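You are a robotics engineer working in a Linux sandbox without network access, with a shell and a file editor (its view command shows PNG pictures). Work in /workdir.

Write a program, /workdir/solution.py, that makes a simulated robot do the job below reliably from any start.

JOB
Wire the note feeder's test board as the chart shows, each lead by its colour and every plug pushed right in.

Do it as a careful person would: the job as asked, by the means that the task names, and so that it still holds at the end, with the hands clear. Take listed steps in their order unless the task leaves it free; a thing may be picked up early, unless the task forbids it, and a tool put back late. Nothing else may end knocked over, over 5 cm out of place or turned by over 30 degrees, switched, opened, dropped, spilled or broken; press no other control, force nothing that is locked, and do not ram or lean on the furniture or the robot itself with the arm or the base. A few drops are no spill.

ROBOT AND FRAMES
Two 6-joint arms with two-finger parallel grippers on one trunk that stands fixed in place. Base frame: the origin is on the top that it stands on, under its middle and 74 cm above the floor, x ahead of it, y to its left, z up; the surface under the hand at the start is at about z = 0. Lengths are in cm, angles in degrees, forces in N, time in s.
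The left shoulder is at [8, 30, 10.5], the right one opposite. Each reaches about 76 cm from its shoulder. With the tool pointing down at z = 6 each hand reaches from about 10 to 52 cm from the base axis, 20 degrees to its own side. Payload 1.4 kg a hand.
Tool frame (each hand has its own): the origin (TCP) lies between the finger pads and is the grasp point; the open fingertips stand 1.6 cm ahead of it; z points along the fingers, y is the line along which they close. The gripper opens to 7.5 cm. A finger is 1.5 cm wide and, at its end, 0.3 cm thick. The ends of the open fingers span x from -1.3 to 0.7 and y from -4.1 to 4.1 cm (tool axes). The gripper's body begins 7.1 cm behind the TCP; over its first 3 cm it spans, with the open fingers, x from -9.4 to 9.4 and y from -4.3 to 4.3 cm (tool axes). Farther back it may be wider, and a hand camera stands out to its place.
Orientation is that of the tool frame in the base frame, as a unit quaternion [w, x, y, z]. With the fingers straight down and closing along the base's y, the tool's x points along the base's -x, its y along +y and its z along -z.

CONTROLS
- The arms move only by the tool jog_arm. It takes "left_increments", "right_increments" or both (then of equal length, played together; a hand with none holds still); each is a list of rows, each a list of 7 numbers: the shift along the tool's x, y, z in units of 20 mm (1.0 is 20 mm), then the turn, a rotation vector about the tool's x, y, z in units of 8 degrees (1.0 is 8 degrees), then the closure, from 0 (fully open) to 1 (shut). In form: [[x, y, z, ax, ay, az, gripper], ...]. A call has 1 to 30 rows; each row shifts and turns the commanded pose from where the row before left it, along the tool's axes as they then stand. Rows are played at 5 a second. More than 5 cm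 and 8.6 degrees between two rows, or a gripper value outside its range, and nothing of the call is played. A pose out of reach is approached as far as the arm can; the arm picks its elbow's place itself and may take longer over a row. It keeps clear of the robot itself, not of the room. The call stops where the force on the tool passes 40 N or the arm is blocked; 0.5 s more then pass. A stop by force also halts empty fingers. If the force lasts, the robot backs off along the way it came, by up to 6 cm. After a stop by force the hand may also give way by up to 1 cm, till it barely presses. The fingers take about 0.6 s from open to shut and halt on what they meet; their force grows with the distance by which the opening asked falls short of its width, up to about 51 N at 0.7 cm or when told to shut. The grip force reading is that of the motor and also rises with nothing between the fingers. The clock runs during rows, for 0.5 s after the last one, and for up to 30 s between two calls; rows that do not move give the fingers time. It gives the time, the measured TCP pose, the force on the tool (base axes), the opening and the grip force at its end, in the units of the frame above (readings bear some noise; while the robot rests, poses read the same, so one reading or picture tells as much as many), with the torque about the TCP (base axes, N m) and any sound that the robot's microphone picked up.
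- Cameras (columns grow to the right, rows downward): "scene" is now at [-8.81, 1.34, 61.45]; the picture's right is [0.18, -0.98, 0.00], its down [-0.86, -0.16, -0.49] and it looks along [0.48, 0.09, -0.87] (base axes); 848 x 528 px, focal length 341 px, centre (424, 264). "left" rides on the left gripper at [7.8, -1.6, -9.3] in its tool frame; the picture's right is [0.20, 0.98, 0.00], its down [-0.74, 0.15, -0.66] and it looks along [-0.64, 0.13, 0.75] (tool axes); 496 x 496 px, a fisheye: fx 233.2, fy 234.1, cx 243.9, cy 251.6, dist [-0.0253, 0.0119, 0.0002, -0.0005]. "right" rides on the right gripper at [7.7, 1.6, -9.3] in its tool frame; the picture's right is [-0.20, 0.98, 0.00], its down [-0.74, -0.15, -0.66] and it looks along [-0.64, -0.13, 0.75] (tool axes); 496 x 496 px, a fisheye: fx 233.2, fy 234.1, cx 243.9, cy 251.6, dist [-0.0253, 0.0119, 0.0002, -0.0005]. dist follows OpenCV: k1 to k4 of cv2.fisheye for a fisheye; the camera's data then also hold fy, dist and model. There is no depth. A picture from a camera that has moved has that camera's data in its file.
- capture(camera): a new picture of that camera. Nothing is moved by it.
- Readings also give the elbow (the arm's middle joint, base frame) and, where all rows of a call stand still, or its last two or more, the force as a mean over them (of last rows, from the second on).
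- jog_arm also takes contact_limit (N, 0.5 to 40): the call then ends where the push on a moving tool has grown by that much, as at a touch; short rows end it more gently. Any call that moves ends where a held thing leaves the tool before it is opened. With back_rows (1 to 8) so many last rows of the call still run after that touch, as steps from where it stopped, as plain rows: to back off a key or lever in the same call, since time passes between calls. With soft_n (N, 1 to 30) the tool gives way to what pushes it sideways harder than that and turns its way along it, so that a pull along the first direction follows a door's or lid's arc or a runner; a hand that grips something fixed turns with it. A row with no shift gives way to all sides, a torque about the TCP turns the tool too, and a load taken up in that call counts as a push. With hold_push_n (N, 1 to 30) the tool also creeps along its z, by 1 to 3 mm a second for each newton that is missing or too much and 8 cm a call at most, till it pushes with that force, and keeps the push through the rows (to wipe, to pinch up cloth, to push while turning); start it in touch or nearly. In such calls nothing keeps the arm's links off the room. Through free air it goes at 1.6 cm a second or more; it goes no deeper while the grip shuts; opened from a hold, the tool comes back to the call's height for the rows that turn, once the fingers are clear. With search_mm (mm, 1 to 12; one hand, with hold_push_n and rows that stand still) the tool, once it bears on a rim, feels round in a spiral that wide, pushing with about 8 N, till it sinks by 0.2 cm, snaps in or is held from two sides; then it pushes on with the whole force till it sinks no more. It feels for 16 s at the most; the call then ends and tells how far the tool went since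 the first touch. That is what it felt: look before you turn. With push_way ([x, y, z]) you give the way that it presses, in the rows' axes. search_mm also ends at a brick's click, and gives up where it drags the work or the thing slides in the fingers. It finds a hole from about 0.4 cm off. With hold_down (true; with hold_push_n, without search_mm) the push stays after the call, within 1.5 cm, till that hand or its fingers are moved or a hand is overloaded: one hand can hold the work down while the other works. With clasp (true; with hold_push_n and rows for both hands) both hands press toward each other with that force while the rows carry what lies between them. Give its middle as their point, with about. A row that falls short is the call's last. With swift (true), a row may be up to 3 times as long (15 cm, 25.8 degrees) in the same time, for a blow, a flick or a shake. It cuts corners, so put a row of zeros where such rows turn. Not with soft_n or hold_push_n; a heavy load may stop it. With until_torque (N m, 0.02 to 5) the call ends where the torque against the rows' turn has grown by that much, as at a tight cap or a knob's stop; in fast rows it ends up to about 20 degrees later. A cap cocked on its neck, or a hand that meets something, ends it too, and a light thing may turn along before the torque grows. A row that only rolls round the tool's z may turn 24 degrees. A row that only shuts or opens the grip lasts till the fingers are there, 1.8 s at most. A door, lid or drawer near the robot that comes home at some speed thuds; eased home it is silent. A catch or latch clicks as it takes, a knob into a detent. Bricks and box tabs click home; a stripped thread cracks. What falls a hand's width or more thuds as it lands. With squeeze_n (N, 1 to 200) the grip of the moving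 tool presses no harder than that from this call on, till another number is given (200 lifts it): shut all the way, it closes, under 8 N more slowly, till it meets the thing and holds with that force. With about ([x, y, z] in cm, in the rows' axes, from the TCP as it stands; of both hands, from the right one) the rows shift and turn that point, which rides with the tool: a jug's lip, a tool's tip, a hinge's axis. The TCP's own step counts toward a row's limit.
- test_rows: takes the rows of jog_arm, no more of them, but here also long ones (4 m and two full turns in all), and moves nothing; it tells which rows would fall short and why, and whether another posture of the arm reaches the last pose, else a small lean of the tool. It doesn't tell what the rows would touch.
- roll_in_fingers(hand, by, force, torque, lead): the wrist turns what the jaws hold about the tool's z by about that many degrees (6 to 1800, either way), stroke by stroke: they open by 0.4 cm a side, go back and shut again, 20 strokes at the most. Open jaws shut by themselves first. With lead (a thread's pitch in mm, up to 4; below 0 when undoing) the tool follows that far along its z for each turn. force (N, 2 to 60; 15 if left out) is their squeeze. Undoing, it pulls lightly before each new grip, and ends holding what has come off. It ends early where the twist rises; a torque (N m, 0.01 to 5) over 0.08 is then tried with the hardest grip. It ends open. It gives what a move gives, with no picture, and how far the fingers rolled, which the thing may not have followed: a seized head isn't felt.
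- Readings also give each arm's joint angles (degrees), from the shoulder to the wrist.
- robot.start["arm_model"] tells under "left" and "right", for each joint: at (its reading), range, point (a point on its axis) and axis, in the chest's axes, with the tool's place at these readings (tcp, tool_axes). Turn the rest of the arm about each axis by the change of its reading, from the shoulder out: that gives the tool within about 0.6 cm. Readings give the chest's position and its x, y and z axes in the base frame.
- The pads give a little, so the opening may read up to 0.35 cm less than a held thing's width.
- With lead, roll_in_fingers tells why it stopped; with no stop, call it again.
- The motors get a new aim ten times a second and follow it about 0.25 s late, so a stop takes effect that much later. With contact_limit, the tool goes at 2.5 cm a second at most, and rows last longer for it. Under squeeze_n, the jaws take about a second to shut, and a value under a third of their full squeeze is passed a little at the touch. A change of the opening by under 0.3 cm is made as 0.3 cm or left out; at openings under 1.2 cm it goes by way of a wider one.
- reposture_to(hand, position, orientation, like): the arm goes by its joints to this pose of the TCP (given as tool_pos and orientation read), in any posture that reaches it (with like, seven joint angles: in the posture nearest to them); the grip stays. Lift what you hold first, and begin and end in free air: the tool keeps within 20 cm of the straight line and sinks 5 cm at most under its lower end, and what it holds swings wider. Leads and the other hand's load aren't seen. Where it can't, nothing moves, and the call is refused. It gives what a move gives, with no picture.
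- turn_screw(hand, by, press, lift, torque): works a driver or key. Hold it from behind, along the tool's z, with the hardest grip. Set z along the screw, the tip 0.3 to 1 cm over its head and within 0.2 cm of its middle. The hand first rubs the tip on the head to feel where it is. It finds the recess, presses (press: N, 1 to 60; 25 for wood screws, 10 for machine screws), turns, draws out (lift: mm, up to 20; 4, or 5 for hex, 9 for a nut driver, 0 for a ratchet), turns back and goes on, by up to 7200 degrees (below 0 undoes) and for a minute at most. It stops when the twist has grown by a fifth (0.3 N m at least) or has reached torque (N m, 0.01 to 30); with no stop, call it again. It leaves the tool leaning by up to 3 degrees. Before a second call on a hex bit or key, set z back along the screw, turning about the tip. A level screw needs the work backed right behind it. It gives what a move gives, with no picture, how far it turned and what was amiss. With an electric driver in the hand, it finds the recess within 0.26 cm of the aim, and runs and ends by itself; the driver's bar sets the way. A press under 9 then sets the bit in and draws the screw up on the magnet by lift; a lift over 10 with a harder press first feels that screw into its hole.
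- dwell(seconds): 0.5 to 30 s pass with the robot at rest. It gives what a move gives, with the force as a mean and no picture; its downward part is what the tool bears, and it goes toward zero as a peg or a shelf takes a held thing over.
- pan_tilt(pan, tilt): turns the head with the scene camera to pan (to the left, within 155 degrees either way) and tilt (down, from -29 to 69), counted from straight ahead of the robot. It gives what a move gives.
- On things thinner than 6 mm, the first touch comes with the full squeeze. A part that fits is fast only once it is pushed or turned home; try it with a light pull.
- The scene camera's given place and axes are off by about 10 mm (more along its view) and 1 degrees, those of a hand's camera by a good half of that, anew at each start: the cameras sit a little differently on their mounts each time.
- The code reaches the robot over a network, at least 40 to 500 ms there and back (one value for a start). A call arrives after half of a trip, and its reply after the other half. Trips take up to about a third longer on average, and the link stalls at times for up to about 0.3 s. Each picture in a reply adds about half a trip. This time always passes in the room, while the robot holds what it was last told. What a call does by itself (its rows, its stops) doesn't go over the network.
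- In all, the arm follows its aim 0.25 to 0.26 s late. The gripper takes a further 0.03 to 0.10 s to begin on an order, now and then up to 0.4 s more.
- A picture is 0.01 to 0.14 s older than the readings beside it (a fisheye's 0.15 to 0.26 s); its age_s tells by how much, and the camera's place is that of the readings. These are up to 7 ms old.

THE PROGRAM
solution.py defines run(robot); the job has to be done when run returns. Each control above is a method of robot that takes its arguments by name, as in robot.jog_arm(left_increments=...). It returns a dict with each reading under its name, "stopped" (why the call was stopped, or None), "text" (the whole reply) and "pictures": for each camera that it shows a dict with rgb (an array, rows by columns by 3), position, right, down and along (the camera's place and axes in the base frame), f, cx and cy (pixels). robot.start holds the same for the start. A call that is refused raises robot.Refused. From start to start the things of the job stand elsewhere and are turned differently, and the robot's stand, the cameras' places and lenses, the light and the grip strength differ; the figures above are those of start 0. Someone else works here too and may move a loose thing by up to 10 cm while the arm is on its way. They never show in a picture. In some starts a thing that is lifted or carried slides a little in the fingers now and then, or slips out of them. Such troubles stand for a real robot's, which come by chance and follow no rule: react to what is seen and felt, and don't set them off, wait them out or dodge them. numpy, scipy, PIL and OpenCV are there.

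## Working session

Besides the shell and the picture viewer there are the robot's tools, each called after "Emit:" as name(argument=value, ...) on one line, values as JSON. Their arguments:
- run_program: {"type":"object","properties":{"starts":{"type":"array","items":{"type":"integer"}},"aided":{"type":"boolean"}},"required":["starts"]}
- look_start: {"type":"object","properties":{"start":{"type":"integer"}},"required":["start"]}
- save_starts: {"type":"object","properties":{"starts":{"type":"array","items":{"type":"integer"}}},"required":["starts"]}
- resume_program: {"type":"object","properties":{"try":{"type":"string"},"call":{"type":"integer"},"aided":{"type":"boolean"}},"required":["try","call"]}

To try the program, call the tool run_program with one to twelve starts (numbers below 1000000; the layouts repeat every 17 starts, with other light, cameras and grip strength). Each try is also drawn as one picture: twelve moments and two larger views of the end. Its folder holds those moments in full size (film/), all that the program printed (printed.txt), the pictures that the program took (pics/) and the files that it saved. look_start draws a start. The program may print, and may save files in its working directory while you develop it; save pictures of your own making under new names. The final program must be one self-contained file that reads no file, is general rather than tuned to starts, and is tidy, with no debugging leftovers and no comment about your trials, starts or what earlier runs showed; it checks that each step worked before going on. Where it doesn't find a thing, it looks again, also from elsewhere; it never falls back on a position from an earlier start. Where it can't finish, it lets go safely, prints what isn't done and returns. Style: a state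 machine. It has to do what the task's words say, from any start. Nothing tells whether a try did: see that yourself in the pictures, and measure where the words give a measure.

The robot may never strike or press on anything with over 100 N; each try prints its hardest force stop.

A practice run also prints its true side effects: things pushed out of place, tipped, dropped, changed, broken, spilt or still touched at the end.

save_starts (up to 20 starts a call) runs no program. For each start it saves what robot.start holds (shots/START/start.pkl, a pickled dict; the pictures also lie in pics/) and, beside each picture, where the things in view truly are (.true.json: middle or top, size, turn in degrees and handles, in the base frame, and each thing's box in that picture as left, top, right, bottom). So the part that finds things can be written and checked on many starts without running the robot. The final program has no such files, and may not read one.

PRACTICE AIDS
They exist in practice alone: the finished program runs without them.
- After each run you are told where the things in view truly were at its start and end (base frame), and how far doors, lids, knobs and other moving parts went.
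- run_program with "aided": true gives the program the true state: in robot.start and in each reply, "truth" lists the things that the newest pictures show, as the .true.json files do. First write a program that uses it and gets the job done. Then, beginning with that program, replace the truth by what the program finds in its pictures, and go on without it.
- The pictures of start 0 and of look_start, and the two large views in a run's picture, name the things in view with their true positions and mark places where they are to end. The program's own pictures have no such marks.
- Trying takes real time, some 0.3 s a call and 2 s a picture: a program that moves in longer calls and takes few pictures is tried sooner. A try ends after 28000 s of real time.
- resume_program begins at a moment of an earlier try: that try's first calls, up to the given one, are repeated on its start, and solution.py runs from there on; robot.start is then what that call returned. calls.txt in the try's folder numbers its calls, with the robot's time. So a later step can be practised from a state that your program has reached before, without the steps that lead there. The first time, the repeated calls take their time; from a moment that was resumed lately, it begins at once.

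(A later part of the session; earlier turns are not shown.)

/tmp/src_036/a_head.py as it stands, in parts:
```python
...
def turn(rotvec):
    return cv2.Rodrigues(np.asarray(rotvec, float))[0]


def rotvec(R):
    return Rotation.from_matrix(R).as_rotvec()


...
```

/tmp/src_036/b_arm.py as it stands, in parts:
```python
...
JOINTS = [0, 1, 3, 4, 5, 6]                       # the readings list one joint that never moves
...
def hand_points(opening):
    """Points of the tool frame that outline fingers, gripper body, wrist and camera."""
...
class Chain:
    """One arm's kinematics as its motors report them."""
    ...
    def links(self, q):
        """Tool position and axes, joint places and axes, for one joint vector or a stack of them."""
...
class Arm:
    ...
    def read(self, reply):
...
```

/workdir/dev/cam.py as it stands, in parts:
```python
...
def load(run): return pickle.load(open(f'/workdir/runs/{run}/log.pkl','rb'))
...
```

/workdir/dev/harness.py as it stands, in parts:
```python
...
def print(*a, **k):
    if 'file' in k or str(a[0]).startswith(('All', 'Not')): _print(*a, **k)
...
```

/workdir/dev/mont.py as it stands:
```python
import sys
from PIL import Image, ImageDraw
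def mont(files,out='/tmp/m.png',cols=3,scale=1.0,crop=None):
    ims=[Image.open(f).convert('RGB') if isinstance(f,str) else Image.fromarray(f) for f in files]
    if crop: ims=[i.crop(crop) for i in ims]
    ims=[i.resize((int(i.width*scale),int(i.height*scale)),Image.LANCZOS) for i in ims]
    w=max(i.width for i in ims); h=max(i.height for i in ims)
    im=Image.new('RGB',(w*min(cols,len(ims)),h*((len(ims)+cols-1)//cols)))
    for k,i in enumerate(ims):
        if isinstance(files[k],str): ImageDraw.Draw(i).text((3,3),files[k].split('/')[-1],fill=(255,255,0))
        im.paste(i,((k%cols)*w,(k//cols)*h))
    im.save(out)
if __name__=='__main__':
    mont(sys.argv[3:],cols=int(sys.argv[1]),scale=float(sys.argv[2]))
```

```bash
cd /workdir; grep -a -n "STATE clamp" runs/036_start211/notes.txt; python3 - <<'E'
import re,numpy as np
L=open('/workdir/runs/036_start211/notes.txt',errors='ignore').read().split('\n')
for i,l in enumerate(L):
    if l.startswith('STATE clamp'):
        j=next(k for k in range(i+1,len(L)) if L[k].startswith('STATE'))
        seg=L[i:j]
        res=[np.linalg.norm(np.array(re.findall(r'\[([^\]]*)\]',s)[-1].split(),float)) for s in seg if 'settle' in s]
        if max(res,default=0)>1.5: print('\n'.join(s[:160] for s in seg if 'observe' not in s))
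E
```

```text
71:STATE clamp black None call 84 t 165.7
167:STATE clamp black BATTERY - call 174 t 310.9
198:STATE clamp black BATTERY - call 215 t 362.2
287:STATE clamp yellow MOTOR - call 294 t 479.9
381:STATE clamp yellow SWITCH OUT call 383 t 632.2
477:STATE clamp red BUTTON IN call 475 t 767.1
566:STATE clamp red BATTERY + call 562 t 915.2
659:STATE clamp blue SWITCH IN call 658 t 1087.5
742:STATE clamp blue MOTOR + call 741 t 1229.2
772:STATE clamp blue MOTOR + call 781 t 1277.5
828:STATE clamp blue MOTOR + call 839 t 1360.6
921:STATE clamp blue MOTOR + call 932 t 1505.2
STATE clamp yellow SWITCH OUT call 383 t 632.2
    load [-0.94 -0.    0.8 ] 164.73 -0.0 width 1.08 quality 0.19 0.19
    left belief [33.44 23.79 23.47] [ 0.35 -0.94 -0.01] truth [-0.13  0.08 -0.04]
      settle [-0.14 -0.41  1.64 -0.58 -0.63  0.4 ] [-0.1  -0.54  1.73 -0.23 -0.4  -0.16] [0.31 0.36 0.58]
      settle [-0.1  -0.54  1.73 -0.23 -0.4  -0.16] [-0.02 -0.51  0.03  0.05 -0.02 -0.16] [ 0.07  0.08 -0.4 ]
      settle [-0.02 -0.51  0.03  0.05 -0.02 -0.16] [-0.01 -0.43  0.03 -0.1  -0.02 -0.1 ] [ 0.07  0.06 -0.37]
    right belief [33.62 23.71 23.5 ] [ 0.36 -0.93 -0.03]
      settle [ 0.06 -1.22  2.92 -0.68 -0.04 -0.12] [-0.04 -1.2   0.81 -0.45 -0.55 -0.12] [ 0.4   0.35 -0.63]
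      settle [-0.04 -1.2   0.81 -0.45 -0.55 -0.12] [-0.06 -0.93  0.26  0.06 -0.14 -0.39] [ 0.15  0.19 -0.63]
      settle [-0.06 -0.93  0.26  0.06 -0.14 -0.39] [-0.06  0.24 -0.52  0.61 -0.14 -0.58] [-0.15 -0.07  0.07]
    right belief [33.5  23.79 23.53] [ 0.35 -0.94 -0.03]
      settle [ 0.12 -1.24  2.69 -0.86 -0.08  0.33] [ 0.05 -1.24  1.4  -0.69 -0.08  0.46] [ 0.44  0.34 -0.44]
      settle [ 0.05 -1.24  1.4  -0.69 -0.08  0.46] [-0.08 -0.7  -0.13  0.04 -0.44  0.17] [ 0.15  0.18 -0.7 ]
      settle [-0.08 -0.7  -0.13  0.04 -0.44  0.17] [ 0.01  0.46  1.98  0.4  -0.38 -0.05] [0.18 0.13 1.81]
    clamped 0.0 [ 0.5  1.  -1.1] [ 0.5 -0.5  2.9]
      settle [ 0.14 -0.81  1.7  -0.67 -0.2   0.42] [-0.1  -0.81  0.74  0.12 -0.2  -0.38] [ 0.14  0.26 -0.22]
      settle [-0.1  -0.81  0.74  0.12 -0.2  -0.38] [ 0.01 -0.81  0.71  0.12  0.26 -0.38] [ 0.12  0.15 -0.27]
      settle [ 0.01 -0.81  0.71  0.12  0.26 -0.38] [ 0.04 -0.7  -0.33  0.12 -0.29 -0.49] [ 0.17  0.07 -0.78]
    clamped 0.21 [ 2.5  2.3 -0.2] [ 0.5 -0.5  2.9]
STATE clamp red BATTERY + call 562 t 915.2
    load [-0.94 -0.    1.54] 163.84 -0.01 width 1.08 quality 0.23 0.23
    left belief [34.58 28.47 24.12] [ 0.5  -0.86 -0.03] truth [-0.19 -0.14  0.02]
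      settle [ 0.24 -1.41  4.7  -1.39 -0.22  0.18] [ 0.14 -1.3   0.3  -1.25 -0.02  0.64] [ 0.44  0.18 -1.32]
      settle [ 0.14 -1.3   0.3  -1.25 -0.02  0.64] [ 0.07 -0.38 -0.6   0.18  0.13  0.34] [ 0.09 -0.02 -0.73]
      settle [ 0.07 -0.38 -0.6   0.18  0.13  0.34] [-0.05  0.11  3.73 -0.94 -0.05 -0.04] [0.04 0.13 2.17]
    right belief [34.67 28.43 24.14] [ 0.52 -0.85 -0.06]
      settle [ 0.33 -1.43  4.9  -1.8   0.04  0.62] [ 0.06 -1.5   1.12 -0.9  -0.23 -0.08] [ 0.4   0.27 -0.94]
      settle [ 0.06 -1.5   1.12 -0.9  -0.23 -0.08] [ 0.06 -0.38 -1.28  1.16 -0.18 -0.65] [ 0.06 -0.04 -0.89]
      settle [ 0.06 -0.38 -1.28  1.16 -0.18 -0.65] [-0.01  0.5   4.38 -2.31  0.13  0.82] [-0.04  0.01  2.68]
    right belief [34.68 28.43 24.14] [ 0.51 -0.86 -0.05]
      settle [ 0.26 -2.12  5.51 -3.15 -0.17  0.96] [-0.06 -1.24  0.4   0.31 -0.06  0.03] [ 0.15  0.22 -0.95]
      settle [-0.06 -1.24  0.4   0.31 -0.06  0.03] [-0.06 -0.27 -0.63 -1.67  0.04  0.03] [ 0.05  0.13 -0.97]
      settle [-0.06 -0.27 -0.63 -1.67  0.04  0.03] [ 0.08  0.23  5.83 -1.7   0.04  0.15] [-0.05 -0.12  3.49]
    clamped 0.0 [-1.6 -0.8 -1.3] [ 0.4 -0.7  0.2]
      settle [ 0.31 -1.95  5.11 -2.64 -0.12  0.33] [ 0.04 -0.84 -0.44  0.66 -0.36  0.33] [ 0.25  0.15 -0.98]
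      settle [ 0.04 -0.84 -0.44  0.66 -0.36  0.33] [-0.03 -0.59  5.12 -1.63 -0.23  0.24] [0.09 0.16 2.29]
      settle [-0.03 -0.59  5.12 -1.63 -0.23  0.24] [-0.04 -0.11  0.1  -0.15 -0.05 -0.29] [-0.02  0.04 -0.05]
    clamped 0.21 [ 5.7  4.7 -0.1] [ 0.4 -0.7  0.2]
STATE clamp blue MOTOR + call 781 t 1277.5
    load [-0.55 -0.    0.11] 168.1 0.07 width 1.08 quality 0.24 0.29
    left belief [31.91 16.35 19.68] [ 0.01 -1.    0.02] truth [-1.43  0.1  -0.21]
      settle [ 0.61 -2.63  1.06  2.64  0.63 -0.29] [-0.15 -1.3   0.75  0.23 -0.47  0.03] [ 0.36  0.34 -0.39]
      settle [-0.15 -1.3   0.75  0.23 -0.47  0.03] [ 0.1  -0.02  0.56 -0.8   0.1   0.12] [0.18 0.06 0.08]
    right belief [31.77 16.44 19.76] [-0.   -1.    0.03]
      settle [ 0.38 -2.18  0.91  1.8   0.28 -0.33] [-0.05 -1.83  0.91  0.28 -0.23 -0.14] [ 0.44  0.39 -0.71]
      settle [-0.05 -1.83  0.91  0.28 -0.23 -0.14] [-0.18  0.36  0.17 -0.09 -0.08  0.01] [-0.12  0.07  0.36]
      settle [-0.18  0.36  0.17 -0.09 -0.08  0.01] [ 0.18 -2.08  0.05 -0.17  0.16  0.17] [ 0.33  0.12 -1.63]
    right belief [31.76 16.47 19.76] [-0.   -1.    0.02]
      settle [ 0.46 -1.95  0.64  0.78  0.2   0.04] [ 0.26 -1.95  0.68  0.69 -0.42  0.04] [ 0.68  0.24 -0.87]
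      settle [ 0.26 -1.95  0.68  0.69 -0.42  0.04] [ 0.13 -0.86  0.45 -0.15 -0.36 -0.1 ] [ 0.39  0.13 -0.41]
      settle [ 0.13 -0.86  0.45 -0.15 -0.36 -0.1 ] [ 0.09 -0.48 -0.18  0.16 -0.56  0.07] [ 0.26 -0.02 -0.44]
    clamped 0.0 [ 1.6  1.7 -3.2] [-0.9  0.9 -2. ]
      settle [-0.   -1.69  1.15  2.65  0.79 -0.89] [-0.   -1.25  1.09  1.55  0.64 -0.87] [0.12 0.35 0.25]
      settle [-0.   -1.25  1.09  1.55  0.64 -0.87] [ 0.05 -0.23  0.4   0.07  0.36 -0.29] [0.02 0.08 0.11]
      settle [ 0.05 -0.23  0.4   0.07  0.36 -0.29] [ 0.05  0.04  0.09 -0.01  0.02 -0.25] [ 0.03 -0.01  0.1 ]
    clamped 0.0 [0.3 0.7 0.2] [-0.9  0.9 -2. ]
      settle [ 0.25 -1.8   0.67  2.37  1.3  -0.68] [ 0.24 -1.76  0.7   2.23  1.3  -0.55] [ 0.11  0.21 -0.24]
      settle [ 0.24 -1.76  0.7   2.23  1.3  -0.55] [-0.13 -0.22  0.36 -0.71 -0.21  0.08] [ 0.06  0.15 -0.17]
      settle [-0.13 -0.22  0.36 -0.71 -0.21  0.08] [ 0.13  0.03 -0.45  0.51  0.16  0.84] [ 0.01 -0.15 -0.16]
    clamped 0.0 [ 0.8  0.6 -0.7] [-0.9  0.9 -2. ]
SETBACK clamp the right hand does not get hold of the pin
STATE clamp blue MOTOR + call 839 t 1360.6
    load [0.81 0.02 1.14] 5.15 0.01 width 1.08 quality 0.43 0.42
    left belief [32.57 16.51 19.57] [ 0.   -1.   -0.03] truth [-0.93 -0.23 -0.14]
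      settle [ 0.12 -2.27  0.75  2.45 -0.06 -0.42] [-0.03 -1.74  0.75 -0.62 -0.27  0.39] [ 0.46  0.31 -1.03]
      settle [-0.03 -1.74  0.75 -0.62 -0.27  0.39] [-0.19  0.13  0.52  1.27 -0.13  0.66] [0.01 0.15 0.76]
      settle [-0.19  0.13  0.52  1.27 -0.13  0.66] [-0.03 -2.39  0.03  1.26  0.17  0.05] [ 0.18  0.19 -1.37]
    right belief [32.6  16.53 19.55] [ 0.03 -1.   -0.06]
      settle [ 0.43 -2.22  0.86  2.07  0.18 -0.5 ] [-0.2  -2.11  0.86  1.12 -0.13 -0.37] [ 0.26  0.42 -0.75]
      settle [-0.2  -2.11  0.86  1.12 -0.13 -0.37] [ 0.08  0.48  0.27  0.21  0.07 -0.03] [ 0.03 -0.04  0.6 ]
      settle [ 0.08  0.48  0.27  0.21  0.07 -0.03] [ 0.08 -2.39  0.2  -0.73  0.2   0.08] [ 0.32  0.2  -1.96]
    right belief [32.55 16.6  19.54] [ 0.03 -1.   -0.06]
      settle [ 0.13 -0.97  0.66  0.31  0.12  0.11] [ 0.13 -1.03  0.66  0.51  0.12  0.08] [ 0.31  0.15 -0.27]
      settle [ 0.13 -1.03  0.66  0.51  0.12  0.08] [ 0.06 -0.83  0.34  0.51  0.12  0.08] [ 0.16  0.11 -0.31]
      settle [ 0.06 -0.83  0.34  0.51  0.12  0.08] [ 0.04  0.1  -0.3   0.4   0.05  0.08] [-0.06 -0.09  0.01]
    clamped 0.21 [ 3.   0.3 -0.5] [-0.8 -0.7  0.2]
```

```bash
cd /workdir/dev; cat > t52.py <<'E'
exec(open('/workdir/dev/off.py').read())
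import re
rows=[]
def segd(a,b,c,d):
    P=np.linspace(a,b,30);Q=np.linspace(c,d,30);return np.linalg.norm(P[:,None]-Q,axis=2).min()
for d in sorted(glob.glob('/workdir/runs/03[46]_*')):
    try: log=pickle.load(open(d+'/log.pkl','rb'))
    except Exception: continue
    st=log[0][2]
    C={h:Chain(st['arm_model'][h],st['chest position'],st['chest axes']) for h in ('left','right')}
    L=open(d+'/notes.txt',errors='ignore').read().split('\n')
    for i,l in enumerate(L):
        if l.startswith('STATE clamp'):
            j=next((k for k in range(i+1,len(L)) if L[k].startswith('STATE')),None)
            if j is None: continue
            c=int(re.search(r'call (\d+)',L[j]).group(1))
            seg=L[i:j]
            if not any('clamped' in s for s in seg): continue
            sh=[np.array(re.findall(r'\[([^\]]*)\]',s)[0].split(),float) for s in seg if 'settle' in s]
            r=next(log[k][2] for k in range(c,0,-1) if 'right_joint angles' in log[k][2])
            K={h:C[h].links(np.radians(r[h+'_joint angles'])[JOINTS]) for h in C}
            pts={h:K[h][0]+hand_points(1.2)@K[h][1].T for h in C}
            body={h:pts[h][hand_points(1.2)[:,2]<-4] for h in C}
            dh=cKDTree(pts['left']).query(pts['right'])[0].min(); db=cKDTree(body['left']).query(body['right'])[0].min()
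            PL,PR=K['left'][2],K['right'][2]
            fl=min(segd(PL[a],PL[a+1],PR[b],PR[b+1]) for a in range(5) for b in range(5))
            w=np.array(sh)[:,1:3] if sh else np.zeros((1,2))
            rows.append((np.abs(w).max(),w[np.abs(w).sum(1).argmax()],dh,db,fl,K['right'][0],K['left'][1].T@(K['right'][0]-K['left'][0]),PR[2],PR[3],d[-12:]))
for r in sorted(rows,key=lambda r:-r[0]): print(*[f'{x:5.1f}' if isinstance(x,float) else np.round(x,1) if not isinstance(x,str) else x for x in r])
E
python3 t52.py | awk 'NR<=40 || NR%6==0'
```

```text
  5.5 [-2.1  5.5]   1.5   4.5  23.1 [35.4 24.6 24.7] [-5.   0.6  1. ] [ 23.2 -12.2  23.9] [40.7  5.8 21. ] 036_start211
  4.2 [-3.8  1.4]   1.4   3.3  21.5 [29.5  2.8 19.9] [-5.4  0.5  0.5] [  6.8 -29.4  36.9] [ 21.6 -18.6  19.6] 036_start211
  3.1 [-0.6  3.1]   1.8   5.0  23.9 [36.6 23.4 23.4] [-5.7 -0.4  0.8] [ 23.1 -13.3  25.3] [41.   4.1 22.3] 036_start211
  2.9 [-1.2  2.9]   1.2   4.1  22.6 [33.7 19.6 23.8] [-5.  -0.   0.6] [ 19.2 -17.1  31.2] [35.9 -0.9 21.6] 036_start211
  2.7 [-2.7 -0.5]   0.3   2.9  20.5 [28.8  4.2 20.5] [-2.9 -0.2  1.6] [  4.9 -31.   36.7] [ 18.8 -17.5  20.5] 036_start205
  2.6 [-2.6  1.1]   0.8   2.6  21.0 [31.  12.5 21. ] [-5.2  0.6 -0.8] [ 12.7 -23.5  35.9] [27.  -9.7 20.2] 036_start211
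  2.6 [-0.1  2.6]   0.9   4.1  23.3 [35.7 23.4 25.5] [-5.   1.1  0.1] [ 21.3 -14.5  28. ] [38.8  3.2 23.8] 036_start211
  2.6 [-2.6  1.5]   1.6   3.9  22.1 [32.3  3.7 21.1] [-5.3  0.   0.9] [ 11.1 -26.8  36.6] [ 26.6 -17.2  19.1] 036_start211
  2.3 [-2.2  0.9]   2.8   6.1  28.1 [31.6 12.2 19.9] [5.2 0.4 0.5] [ 14.7 -22.   35. ] [28.  -9.7 17.4] 036_start211
  2.2 [-2.2  0.5]   1.8   8.6  28.7 [32.9  0.6 17.5] [2.4 2.7 4.1] [  9.1 -28.3  36.9] [ 24.4 -19.9  18.6] 036_start208
  2.1 [-2.1  0.5]   0.9   4.3  22.0 [27.9  4.1 19.5] [-2.8 -0.1  2.5] [  7.7 -28.5  36.9] [ 19.7 -17.7  17.5] 036_start205
  2.0 [-2.   0.5]   1.9   4.3  22.3 [30.4 -2.4 19.8] [-4.7 -0.3  2. ] [  3.9 -31.1  36.5] [ 20.7 -22.6  19.8] /034_start14
  1.9 [-1.7  1.7]   0.9   2.7  20.9 [28.6 14.5 20.3] [-5.4 -0.1 -0.6] [ 13.1 -22.5  35.6] [27.3 -7.5 21.1] 036_start211
  1.9 [-0.8  1.9]   1.7   4.4  22.4 [37.9 24.4 25.6] [-4.9  0.2  1.6] [ 23.3 -13.   24.7] [41.3  4.6 23.3] /034_start16
  1.9 [-0.3  1.9]   0.8   3.1  21.1 [32.9 23.  24.2] [-4.3 -0.   0.3] [ 20.6 -14.4  28.4] [37.4  3.4 22.5] 036_start207
  1.9 [-1.9 -0.2]   1.9   4.2  22.9 [30.7 12.8 25.6] [-5.8  0.6  0.8] [ 12.3 -24.1  36. ] [28.4 -9.  23.8] 036_start211
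  1.9 [-0.5  1.8]   2.4   6.7  25.1 [36.2 23.1 25.1] [-4.  -1.4  4. ] [ 22.1 -14.1  27. ] [39.8  3.4 23. ] 036_start208
  1.8 [-0.3  1.8]   1.0   5.1  23.2 [37.2 22.6 24.7] [-3.5  0.6  2.1] [ 21.1 -15.4  28.8] [39.   1.9 24.6] /034_start10
  1.8 [-1.8  0.1]   1.1   4.5  22.2 [31.9  1.8 20.5] [-3.4 -0.3  2.4] [  8.9 -28.2  36.9] [ 24.3 -19.   19. ] /034_start16
  1.7 [-1.7  0.2]   1.5   3.9  21.8 [31.6 -4.  20.2] [-4.2 -0.1  1.9] [  4.9 -30.4  36.7] [ 22.3 -23.6  19.8] /034_start14
  1.6 [-0.   1.6]   0.6   4.3  22.7 [34.5 20.5 24.2] [-3.8  1.3  1.2] [ 18.8 -17.3  31.5] [35.8 -0.5 23.3] /034_start10
  1.4 [-1.4  0.8]   1.6   3.9  22.1 [32.1  4.5 20.3] [-5.3  0.4  0.8] [ 11.2 -26.6  36.6] [ 26.3 -16.7  19. ] 036_start211
  1.3 [ 1.3 -1.3]   0.3   1.4  18.7 [32.2 23.5 25.9] [-4.2  0.2 -2. ] [ 20.1 -14.4  28.7] [36.6  3.8 22.7] 036_start213
  1.3 [-1.  -0.6]   1.9  10.2  30.9 [31.2  3.4 24.2] [2.5 1.6 4.8] [  5.6 -30.3  36.8] [ 22.9 -17.8  23.3] 036_start208
  1.2 [-0.9  1.2]   1.3   3.7  21.7 [38.  18.8 22.8] [-4.3 -0.   1.5] [ 20.9 -17.3  30.2] [39.  -1.7 22.1] /034_start14
  1.1 [-1.1 -0.3]   2.0   8.5  29.1 [33.  -0.8 23. ] [3.8 0.1 2.7] [  5.6 -30.2  36.8] [ 24.2 -21.   22.4] /034_start14
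  1.1 [-1.1  0.4]   0.8   4.4  22.1 [30.   2.3 20.1] [-2.7 -0.2  2.4] [  6.1 -29.9  36.9] [ 20.6 -18.9  19.3] 036_start205
  1.1 [-0.  -1.1]   0.7   3.3  21.7 [34.5 26.1 26.9] [-3.3  1.9  0. ] [ 20.8 -13.4  27.5] [37.4  5.4 25.2] 036_start204
  1.1 [-0.   1.1]   1.2   3.7  21.9 [35.9 25.  25. ] [-5.1  0.3  0.4] [ 22.9 -12.5  24.6] [40.4  5.6 22.8] 036_start207
  1.1 [-0.3  1.1]   0.3   1.4  19.4 [34.7 24.2 25.7] [-3.8  0.2 -1.4] [ 23.1 -12.2  24.1] [40.5  5.9 21.4] /034_start15
  1.1 [-0.2  1.1]   2.1   5.6  23.4 [34.3 23.  23.1] [-4.3 -0.1  3.1] [ 21.6 -14.   27.4] [38.8  3.6 22.1] 036_start217
  1.1 [-0.5  1.1]   0.7   3.6  21.2 [33.7 21.9 24.5] [-3.4  0.4  1.6] [ 18.7 -16.7  31.2] [35.4  0.9 24.4] 036_start205
  1.0 [0. 1.]   1.1   3.5  21.5 [32.4 18.7 24.1] [-5.2  0.   0.4] [ 16.8 -19.1  33.3] [33.1 -2.6 23.5] 036_start207
  1.0 [-1.  -0.3]   1.5   4.4  22.1 [29.   0.5 18.6] [-4.1  0.1  2.1] [  5.3 -30.5  36.8] [ 19.7 -20.5  18.6] /034_start10
  1.0 [-1.   0.3]   1.3   4.2  21.9 [30.4 -0.5 18.8] [-4.   0.4  1.8] [  5.1 -30.6  36.7] [ 20.2 -21.   18.9] /034_start10
  1.0 [-0.1  1. ]   0.6   4.1  22.1 [34.2 22.  24.7] [-3.4  0.6  1.6] [ 19.6 -16.   30.3] [36.3  1.3 22.7] 036_start205
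  1.0 [-0.6 -0.6]   1.3   3.9  21.5 [30.3  5.5 20.1] [-4.2 -0.1  1.7] [  9.9 -27.   36.7] [ 24.1 -16.1  18.9] 036_start209
  1.0 [-1.   0.8]   0.9   5.6  24.0 [32.4 22.6 23.9] [-3.   0.1  2.4] [ 21.2 -13.8  27.5] [37.9  3.8 20.4] 036_start205
  0.9 [ 0.8 -0.8]   2.5   6.4  24.4 [35.9 22.8 22.5] [-4.5  0.1  3.5] [ 21.3 -14.8  28.2] [38.7  2.5 22.3] 036_start217
  0.9 [-0.9 -0.2]   1.5   6.9  25.2 [30.9 -2.9 19.6] [-3.5 -0.4  3.2] [  4.  -31.   36.6] [ 20.4 -22.9  19.2] /034_start14
  0.8 [-0.6  0.4]   1.1   5.3  22.8 [32.   1.4 19.3] [-1.8 -1.5  3.7] [  9.9 -27.6  36.8] [ 23.5 -19.4  17.2] 036_start208
  0.8 [-0.8 -0.4]   1.0   8.8  29.0 [32.   0.7 22.4] [2.1 1.1 3.9] [  3.7 -31.5  36.5] [ 21.3 -19.9  22.5] /034_start12
  0.7 [0.6 0.4]   1.7   5.1  23.6 [33.9 20.2 22.8] [-4.5 -0.4  2. ] [ 18.8 -17.3  31.5] [35.4 -0.7 22.1] /034_start16
  0.6 [-0.6  0.1]   1.5   4.2  25.9 [33.4  0.1 20. ] [3.8 0.4 0.7] [  8.5 -28.5  36.9] [ 22.2 -20.1  17.5] 036_start209
  0.6 [-0.4 -0.6]   1.9   5.4  23.7 [31.6  2.4 21. ] [-4.6  0.2  2.2] [  7.7 -28.9  36.9] [ 23.7 -18.6  20.4] 036_start211
  0.5 [-0.5 -0.3]   0.4   2.3  20.4 [28.5  1.7 21.2] [-5.9 -0.2 -1.6] [  6.5 -29.7  36.9] [ 21.5 -19.5  19.3] 036_start213
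  0.5 [0.3 0.4]   2.5   6.1  24.2 [37.8 23.8 23.4] [-4.4 -1.9  3.7] [ 23.2 -13.4  25.2] [41.2  4.  21.9] 036_start208
  0.4 [-0.4  0.1]   1.4   4.9  22.6 [32.5 -0.4 19.7] [-3.9 -0.5  2.6] [  8.8 -28.6  36.9] [ 24.6 -20.8  18.9] 036_start210
  0.4 [-0.4 -0.1]   0.4   1.7  20.2 [30.3  6.4 21.5] [-4.9 -0.2 -1.3] [ 10.8 -26.2  36.6] [ 24.6 -15.2  18.6] /034_start15
  0.3 [ 0.3 -0.4]   1.1   4.9  21.9 [32.2 -0.8 18.3] [-2.  -0.8  3.8] [  6.8 -29.5  36.9] [ 22.2 -21.1  18.7] /034_start12
  0.3 [-0.3  0.2]   1.6   5.3  23.6 [34.3 12.7 23.3] [-4.2  0.1  2.1] [ 13.7 -23.5  35.6] [30.8 -9.  24. ] /034_start14
  0.2 [-0.2  0.2]   1.0   3.7  21.8 [32.3 15.6 23.9] [-4.2  0.2  1.2] [ 15.  -21.4  34.8] [31.1 -6.  23. ] /034_start14
  0.2 [ 0.2 -0.2]   1.6   3.9  21.7 [32.  15.6 23. ] [-4.8 -0.1  1.4] [ 16.  -20.7  34.2] [32.4 -5.5 22.4] 036_start215
  0.2 [-0.1  0.2]   1.6   4.5  22.8 [32.9  1.9 23.7] [-5.1 -0.2  1. ] [  7.3 -29.2  36.9] [ 25.2 -18.9  22.4] 036_start207
  0.1 [-0.  -0.1]   1.2   4.9  22.3 [32.3  5.1 19.1] [-3.1 -0.1  2.9] [ 10.1 -27.   36.7] [ 24.7 -16.2  19.2] 036_start206
  0.0 [0. 0.]   0.4   2.3  19.9 [29.1  2.7 21.5] [-4.7  0.6 -0.3] [  2.3 -33.6  35.9] [ 17.8 -18.5  22.9] 036_start204
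  0.0 [0. 0.]   1.1   9.0  29.3 [32.7  0.8 20.1] [2.9 1.  3.5] [  9.8 -27.9  36.8] [ 24.4 -19.7  17.9] 036_start212
```

```bash
cd /workdir/dev; cat > t53.py <<'E'
exec(open('/workdir/dev/off.py').read())
run,h=sys.argv[1],sys.argv[2]
log=pickle.load(open(f'/workdir/runs/{run}/log.pkl','rb'))
def pose(r):
    w,x,y,z=r[h+'_orientation']; return np.array(r[h+'_tool_pos']),Rotation.from_quat([x,y,z,w]).as_matrix()
p,R=pose(log[0][2])
for i,(n,kw,r) in enumerate(log):
    if n=='reposture_to' and kw.get('hand')==h: print(i,'reposture'); p,R=pose(r)
    if n=='jog_arm' and h+'_increments' in kw:
        rows=np.array(kw[h+'_increments'])
        for row in rows: p=p+R@row[:3]*2; R=R@turn(np.radians(row[3:6]*8))
        a,Q=pose(r)
        if np.abs(rows[:,:6]).sum()>3 or r['stopped']: print(i,len(rows),'at',a,'miss',a-p,np.degrees(rotvec(Q@R.T)),r['stopped'],[k for k in r if 'reach' in k],np.array(r[h+'_joint angles'])[JOINTS].round())
        if r['stopped']: p,R=a,Q
E
python3 t53.py 036_start211 right | head -48 | cut -c1-190
```

```text
2 4 at [ 35.61 -29.97  17.52] miss [ 0.48  0.02 -0.22] [ 0.05 -0.01  0.15] None [] [-0.  9. 82. 81. 89.  1.]
34 23 at [24.13 16.64 23.3 ] miss [ 0.07 -0.4  -0.27] [-0.8  -0.16 -0.65] None [] [52. 22. 80. 23. 36. 16.]
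36 12 at [27.45 14.9  23.47] miss [-0.13 -0.04  0.31] [ 0.69 -0.48  0.39] None [] [60. 31. 46. 68. 88. 51.]
38 9 at [29.43 23.59 15.84] miss [-0.03 -0.26  0.87] [0.21 0.18 0.17] None [] [ 74.  41.  54.  44. 129.  68.]
40 12 at [33.47 18.9  27.39] miss [ 0.02  0.37 -0.7 ] [-1.22 -0.04  0.04] None [] [52. 17. 85. 11. 74. 91.]
42 9 at [21.98 13.46 22.75] miss [-0.04  0.25 -0.41] [-0.51  0.79 -0.02] None [] [ 72.  -7. 123.  -7. 109.  77.]
44 12 at [38.39 14.8  19.3 ] miss [-0.47 -0.04 -0.1 ] [-0.42 -0.17 -0.37] None [] [ 39.  29. 103. -29.  46. 109.]
46 12 at [36.26  8.43 14.85] miss [-0.36  0.12  0.19] [-0.02 -1.22  0.36] None [] [ 33.  37.  73.  62.  37. 109.]
48 30 at [24.11 18.44 18.74] miss [ 0.24 -0.32 -1.21] [-1.75  0.71 -0.44] None [] [ 83.  38.  54.  57. 124. -52.]
51 11 at [23.13 19.61 19.34] miss [-0.11  0.16 -0.72] [-1.29  0.13 -0.27] None [] [  75.   17.   86.   34.   87. -107.]
53 10 at [36.11 12.92 24.59] miss [ 0.23  0.27 -0.46] [-1.07  0.04 -0.06] None [] [ 52.   5. 112. -13.  66. -84.]
55 11 at [22.72 22.15 16.65] miss [-0.09  0.03  0.7 ] [0.18 0.63 0.36] None [] [ 83.  22. 114. -32. 111. -94.]
57 13 at [34.76 15.35 15.63] miss [-0.21  0.21  0.48] [ 0.28 -0.75 -0.47] None [] [  54.   46.   36.   78.   64. -104.]
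59 21 at [ 35.26 -29.7   17.53] miss [ 0.34  0.42 -0.12] [0.49 0.12 1.01] None [] [ 0.  9. 82. 82. 89.  1.]
87 15 at [29.24 -4.93 20.09] miss [ 0.79  0.03 -0.03] [-0.24  0.07 -0.62] None [] [ 20. -11. 157. -68.  38.  57.]
88 6 at [30.23 -1.2  20.32] miss [-0.28 -0.16 -0.04] [ 0.17 -0.21  0.29] None [] [ 28.  -6. 152. -66.  46.  55.]
114 14 at [ 35.27 -29.61  17.77] miss [-0.13  0.62  0.14] [ 0.5  -0.51 -0.15] None [] [ 0.  9. 82. 82. 90.  1.]
177 23 at [37.94 15.73 23.62] miss [0.28 0.45 0.88] [ 0.52 -0.61 -0.75] None [] [ 37.  44.  80. -60.  20.  68.]
178 6 at [36.54 19.47 24.52] miss [-0.26  0.26  1.18] [ 0.64 -1.2   0.02] None [] [ 42.  45.  74. -52.  24.  64.]
189 5 at [35.49 22.85 25.57] miss [-0.11 -0.04  1.36] [ 1.17 -1.19  0.23] None [] [ 45.  47.  67. -44.  29.  60.]
206 4 at [35.68 23.28 25.1 ] miss [ 0.15  0.64 -0.59] [-1.08  0.86 -0.41] None [] [ 45.  48.  66. -42.  29.  60.]
214 20 at [ 35.21 -29.57  17.64] miss [0.26 0.72 0.01] [ 1.02 -0.9  -0.36] None [] [-0.  8. 84. 80. 89.  1.]
218 25 at [39.58 16.52 23.21] miss [0.35 0.03 1.  ] [ 0.64 -0.72 -0.77] None [] [ 37.  53.  65. -60.  15.  74.]
219 7 at [38.1  20.39 23.92] miss [0.08 0.01 1.2 ] [ 0.47 -1.14  0.16] None [] [ 41.  55.  59. -49.  19.  68.]
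230 5 at [36.53 24.06 24.92] miss [0.01 0.16 1.3 ] [ 0.98 -1.07  0.14] None [] [ 45.  56.  51. -37.  24.  61.]
252 21 at [ 35.44 -29.3   17.52] miss [0.5  1.02 0.02] [ 0.93 -0.98 -0.41] None [] [ 0.  8. 83. 80. 89.  2.]
297 17 at [31.13 -2.91 19.96] miss [ 0.95  1.11 -0.01] [ 0.75 -0.32 -1.62] None [] [ 22.   2. 150. -80.  33.  55.]
298 7 at [32.02  0.93 20.75] miss [0.31 0.92 0.36] [ 1.09 -0.68 -0.04] None [] [ 28.   5. 143. -74.  39.  52.]
302 6 at [32.6   2.87 21.01] miss [0.43 0.75 0.21] [ 0.28 -0.62 -0.37] None [] [ 30.  10. 139. -78.  40.  55.]
325 16 at [ 35.65 -29.14  16.76] miss [ 0.3   1.36 -0.64] [ 1.42 -0.64 -0.52] None [] [ 1.  9. 84. 79. 89.  2.]
386 22 at [35.79 12.22 23.41] miss [0.86 0.78 1.47] [ 1.55 -1.49 -1.38] None [] [ 36.  33.  99. -64.  24.  67.]
387 6 at [34.88 16.   24.12] miss [0.37 0.45 1.12] [ 0.98 -1.01 -0.43] None [] [ 40.  35.  93. -57.  28.  64.]
401 4 at [34.07 19.37 26.11] miss [ 0.7   1.19 -0.71] [-0.54  0.73 -0.73] None [] [ 44.  37.  86. -55.  32.  64.]
405 6 at [34.12 20.05 24.43] miss [0.68 0.43 1.45] [ 1.33 -1.43 -0.3 ] None [] [ 44.  39.  86. -53.  32.  62.]
426 20 at [ 35.61 -29.19  17.3 ] miss [ 0.41  1.44 -0.63] [ 1.4  -0.05 -0.67] None [] [ 1.  9. 83. 80. 89.  2.]
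478 17 at [30.71 -2.67 19.13] miss [1.24 0.96 0.24] [ 0.66 -0.2  -1.76] None [] [ 22.   1. 151. -77.  35.  58.]
479 7 at [31.24  1.27 19.69] miss [0.16 0.84 0.61] [ 1.07 -0.86 -0.36] None [] [ 29.   4. 145. -72.  41.  55.]
510 16 at [ 35.73 -29.67  17.43] miss [ 0.48  1.17 -0.02] [ 1.55 -1.32 -0.61] None [] [-0.  9. 83. 80. 89.  1.]
565 25 at [38.97 17.23 24.7 ] miss [1.04 0.69 2.16] [ 1.8  -1.93 -1.55] None [] [ 38.  53.  64. -64.  17.  75.]
566 7 at [37.57 20.91 25.24] miss [0.92 0.53 2.  ] [ 1.85 -1.98 -0.44] None [] [ 42.  55.  58. -54.  21.  70.]
571 5 at [36.87 22.77 25.5 ] miss [1.   0.47 1.79] [ 1.63 -2.51 -0.6 ] None [] [ 44.  60.  49. -54.  22.  72.]
574 4 at [36.17 22.59 27.04] miss [1.5  0.76 0.55] [ 0.73 -0.4  -1.42] None [] [ 44.  58.  50. -53.  21.  72.]
577 6 at [36.26 24.59 25.4 ] miss [1.08 0.65 2.09] [ 1.8  -2.1  -0.56] None [] [ 45.  61.  46. -48.  24.  69.]
580 4 at [35.71 23.88 28.27] miss [0.77 1.35 0.56] [ 0.6  -0.38 -0.56] None [] [ 45.  59.  45. -49.  23.  70.]
584 7 at [36.08 24.79 25.46] miss [1.14 0.63 1.85] [ 1.23 -1.64 -0.69] None [] [ 46.  62.  45. -47.  24.  69.]
586 4 at [35.4  24.62 27.15] miss [1.44 0.94 0.45] [ 1.35 -0.95 -1.44] None [] [ 46.  60.  45. -48.  24.  69.]
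602 4 at [37.93 21.17 24.31] miss [1.13 1.38 0.7 ] [ 0.79 -0.61 -0.87] None [] [ 42.  59.  54. -57.  20.  74.]
603 23 at [ 35.67 -29.53  17.15] miss [ 0.94  1.36 -0.41] [ 2.18 -1.59 -0.69] None [] [-0.  8. 84. 79. 88.  1.]Exception ignored on flushing sys.stdout:
BrokenPipeError: [Errno 32] Broken pipe
```

```bash
cd /workdir/dev; cat > t54.py <<'E'
import pickle,glob,numpy as np
np.set_printoptions(suppress=True,precision=2,linewidth=170)
for d in sorted(glob.glob('/workdir/runs/03*')):
    try: log=pickle.load(open(d+'/log.pkl','rb'))
    except Exception: continue
    for i,(n,kw,r) in enumerate(log):
        if n=='reposture_to':
            h=kw['hand']; b=next(log[k][2] for k in range(i-1,0,-1) if h+'_tool_pos' in log[k][2])
            if h+'_tool_pos' not in r: print(d[-12:],i,'refused',r); continue
            print(d[-12:],i,h,np.array(b[h+'_tool_pos']),np.array(r[h+'_tool_pos'])-b[h+'_tool_pos'],r['time']-b['time'],r['stopped'])
E
python3 t54.py | tail -30; for s in 205 208 212; do echo $s; python3 t53.py 036_start$s right | awk 'NR>14' | grep "at \[ *35\.[0-9]* -[23]" | cut -c1-100; done
```

```text
/034_start15 564 left [27.21 43.02 11.62] [ 0.01 -0.01 -0.01] 1.800000000000182 None
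/034_start16 579 left [27.21 46.5  13.63] [ 0.   -0.01 -0.02] 1.900000000000091 None
036_start205 336 left [25.09 41.88 11.53] [ 0.01 -0.02 -0.02] 1.6999999999999318 None
036_start208 781 left [30.47 18.18 14.99] [-0.01  0.02 -0.03] 1.1000000000001364 None
036_start212 575 left [30.32 40.94 12.43] [ 0.01 -0.03 -0.02] 1.2000000000000455 None
036_start217 554 left [27.91 42.11 12.42] [ 0.01  0.01 -0.01] 1.7000000000000455 None
205
109 14 at [ 35.44 -30.08  17.99] miss [0.07 0.11 0.25] [ 0.34 -0.19  0.06] None [] [-0. 10. 81. 83. 
194 20 at [ 35.59 -30.06  17.72] miss [ 0.33  0.15 -0.48] [ 0.69  0.24 -0.21] None [] [-0.  9. 82. 8
283 15 at [ 35.57 -29.69  17.13] miss [ 0.27  0.51 -0.6 ] [ 1.16 -0.21 -0.3 ] None [] [-0.  9. 83. 8
386 21 at [ 35.35 -29.88  17.12] miss [ 0.59  0.35 -0.75] [ 1.28  0.11 -0.3 ] None [] [-0.  9. 84. 8
470 15 at [ 35.53 -29.8   17.13] miss [ 0.26  0.43 -0.84] [ 1.67 -0.27 -0.69] None [] [-0.  9. 84. 8
647 14 at [ 35.44 -29.88  17.47] miss [ 0.28  0.52 -0.72] [ 1.68 -0.2  -0.53] None [] [-0.  9. 83. 8
732 14 at [ 35.25 -30.17  17.26] miss [ 0.1   0.27 -1.02] [ 1.76  0.02 -0.69] None [] [-1.  8. 84. 8
208
59 15 at [ 35.57 -29.93  17.6 ] miss [ 0.09  0.28 -0.13] [0.27 0.59 0.14] None [] [-0.  9. 82. 81. 9
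114 16 at [ 35.45 -29.85  17.76] miss [0.02 0.34 0.06] [ 0.56 -0.18 -0.16] None [] [-0.  9. 82. 82. 
187 14 at [ 35.57 -29.75  17.73] miss [0.15 0.54 0.07] [ 1.   -0.67 -0.15] None [] [-0.  9. 82. 82. 
283 21 at [ 35.68 -29.7   17.72] miss [0.75 0.67 0.07] [ 1.15 -0.69 -0.21] None [] [-0.  9. 82. 82. 
363 17 at [ 35.44 -29.55  17.69] miss [0.04 0.87 0.14] [ 1.27 -0.83 -0.39] None [] [ 0.  9. 82. 81. 
467 17 at [ 35.56 -29.93  17.62] miss [ 0.32  0.53 -0.43] [ 1.12  0.28 -0.33] None [] [-0.  9. 82. 8
539 17 at [ 35.54 -29.69  17.62] miss [0.14 0.79 0.05] [ 1.12 -0.97 -0.17] None [] [ 0.  9. 83. 81. 
636 21 at [ 35.47 -29.78  17.48] miss [ 0.57  0.73 -0.14] [ 1.15 -0.68 -0.19] None [] [ 0.  9. 83. 8
829 14 at [ 35.68 -29.68  17.41] miss [ 0.43  1.   -0.2 ] [ 1.59 -0.73 -0.1 ] None [] [ 0. 10. 82. 8
212
110 13 at [ 35.38 -29.99  17.72] miss [-0.03  0.22 -0.01] [ 0.56 -0.28  0.17] None [] [-0.  9. 82. 8
201 18 at [ 35.37 -29.88  17.62] miss [ 0.08  0.33 -0.63] [0.4  0.67 0.19] None [] [ 0.  9. 82. 82. 
284 13 at [ 35.36 -29.97  17.7 ] miss [-0.06  0.26 -0.04] [ 0.61 -0.26  0.11] None [] [-0.  9. 82. 8
369 20 at [ 35.42 -29.91  17.62] miss [ 0.11  0.3  -0.52] [0.79 0.57 0.03] None [] [-0.  9. 82. 81. 
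442 15 at [ 35.32 -29.8   17.74] miss [-0.13  0.41  0.09] [ 0.58 -0.29  0.13] None [] [-0.  9. 82. 8
624 16 at [ 35.42 -29.89  17.68] miss [-0.05  0.37  0.07] [ 0.6  -0.47  0.07] None [] [-0.  9. 82. 8
```

```bash
cd /workdir; grep -a -B6 -A3 "SETBACK approach\|SETBACK regrasp" runs/036_start208/notes.txt | grep -av observe | cut -c1-170; grep -a calibrated runs/036_start208/notes.txt | cut -c1-250; python3 - <<'E'
import pickle,numpy as np
log=pickle.load(open('/workdir/runs/036_start208/log.pkl','rb'))
for i,(n,kw,r) in enumerate(log):
    if n=='jog_arm' and r['stopped'] and 'force' not in r['stopped']:
        for k in range(i-2,i+3):
            n,kw,r=log[k]
            if n=='jog_arm': print(k,len(kw.get('left_increments',[])),r['stopped'],r['left_tool_pos'],r['left_joint angles'],r['left_force'],r['time'])
print(log[0][2]['arm_model']['left']['axis'])
E
```

```text
    load [ 0.06 -0.    1.14] 58.75 0.01 width 1.12 quality 0.26 0.26
STATE approach black None call 116 t 205.6
  swing [40.61 -7.83  0.6 ] [31.21 60.65  0.  ] [-29.65  -0.99   0.  ]
!! stopped stopped in row 14 (left hand): the arm was blocked; the commanded pose is now the measured one
SETBACK approach the left arm was stopped on its way
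STATE recover black BATTERY - call 119 t 215.6
STATE approach black BATTERY - call 121 t 217.2
  swing [40.61 -7.83  0.6 ] [31.21 60.65  0.  ] [-29.65  -0.99   0.  ]
!! stopped stopped in row 14 (left hand): the arm was blocked; the commanded pose is now the measured one
SETBACK approach the left arm was stopped on its way
STATE recover black BATTERY - call 124 t 226.0
STATE fetch black BATTERY - call 126 t 227.5
STATE find black BATTERY - call 131 t 244.5
--
      settle [ 0.46 -0.02  0.08  0.35 -0.14 -0.63] [ 0.23 -0.23  0.4   0.12 -0.08 -0.12] [ 0.3  -0.03  0.1 ]
      settle [ 0.23 -0.23  0.4   0.12 -0.08 -0.12] [ 0.16 -0.2   0.39 -0.06  0.02  0.37] [ 0.23 -0.    0.05]
    clamped 0.19 [ 3.7 -3.9 -0.4] [ 0.6 -0.1  2.4]
STATE regrasp yellow SWITCH OUT call 438 t 757.8
    belief left [29.89 23.71 23.07] [ 0.26 -0.96  0.09] truth [-0.45  0.6  -0.72]
SETBACK regrasp the left arm cannot reach [26.9 27.8 24. ]
STATE recover yellow SWITCH OUT call 443 t 767.9
STATE regrasp yellow SWITCH OUT call 448 t 774.7
  calibrated left 13 94 0.7 [ 0.15 -0.18  0.23 -0.18 -0.6   0.68  0.   -0.3  -0.09  6.78 -1.4   1.7  -0.    0.   -0.43  0.47 -0.06 -0.    0.02  0.27  0.14 -0.03  0.04]
  calibrated right 12 91 0.38 [-0.39 -0.11 -0.27  0.53 -0.4   0.52  0.49 -0.8   0.28  0.28  1.82 -2.76 -2.6   0.12  0.   -0.25 -0.57  0.02  0.13  0.09 -0.14  0.51  0.1 ]
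117 13 None [44.74, -11.45, 28.57] [41.9, 25.9, 0.0, 58.2, 37.7, 86.7, 64.8] [-2.5, 2.4, -2.6] 209.3
118 14 stopped in row 14 (left hand): the arm was blocked; the commanded pose is now the measured one [43.45, -9.71, 56.8] [40.8, 22.1, 0.0, 41.8, 8.4, 84.9, 70.0] [-1.3, 0.3, 0.0] 213.2
119 9 None [45.25, -11.45, 49.36] [41.1, 23.0, 0.0, 46.4, 16.0, 85.2, 68.9] [0.1, 0.4, 1.1] 215.6
120 1 None [45.25, -11.45, 49.35] [41.1, 23.0, 0.0, 46.4, 16.0, 85.2, 68.9] [0.9, 0.1, 0.4] 216.4
121 0 None [45.25, -11.45, 49.34] [41.1, 23.0, 0.0, 46.4, 16.0, 85.2, 68.9] [-0.1, -0.6, 0.3] 217.2
122 9 None [44.73, -11.39, 28.65] [42.0, 25.6, 0.0, 58.8, 37.2, 87.0, 64.7] [1.6, -0.6, 2.8] 219.7
123 14 stopped in row 14 (left hand): the arm was blocked; the commanded pose is now the measured one [43.47, -9.61, 56.54] [40.7, 21.0, 0.0, 44.5, 6.6, 85.0, 70.0] [-0.6, -0.1, -0.6] 223.6
124 9 None [45.01, -11.04, 49.78] [40.9, 21.7, 0.0, 48.2, 14.7, 85.3, 68.7] [0.2, -0.4, 1.4] 226.0
125 1 None [45.02, -11.04, 49.77] [40.9, 21.7, 0.0, 48.2, 14.7, 85.3, 68.7] [0.1, 0.9, 0.6] 226.8
[[0.0, 0.0, -1.0], [0.0091, 1.0, 0.0], [0.0, 0.0, 0.0], [0.0091, 1.0, 0.0], [0.0091, 1.0, 0.0], [1.0, -0.0091, -0.002], [0.0021, 0.0109, 0.9999]]
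```

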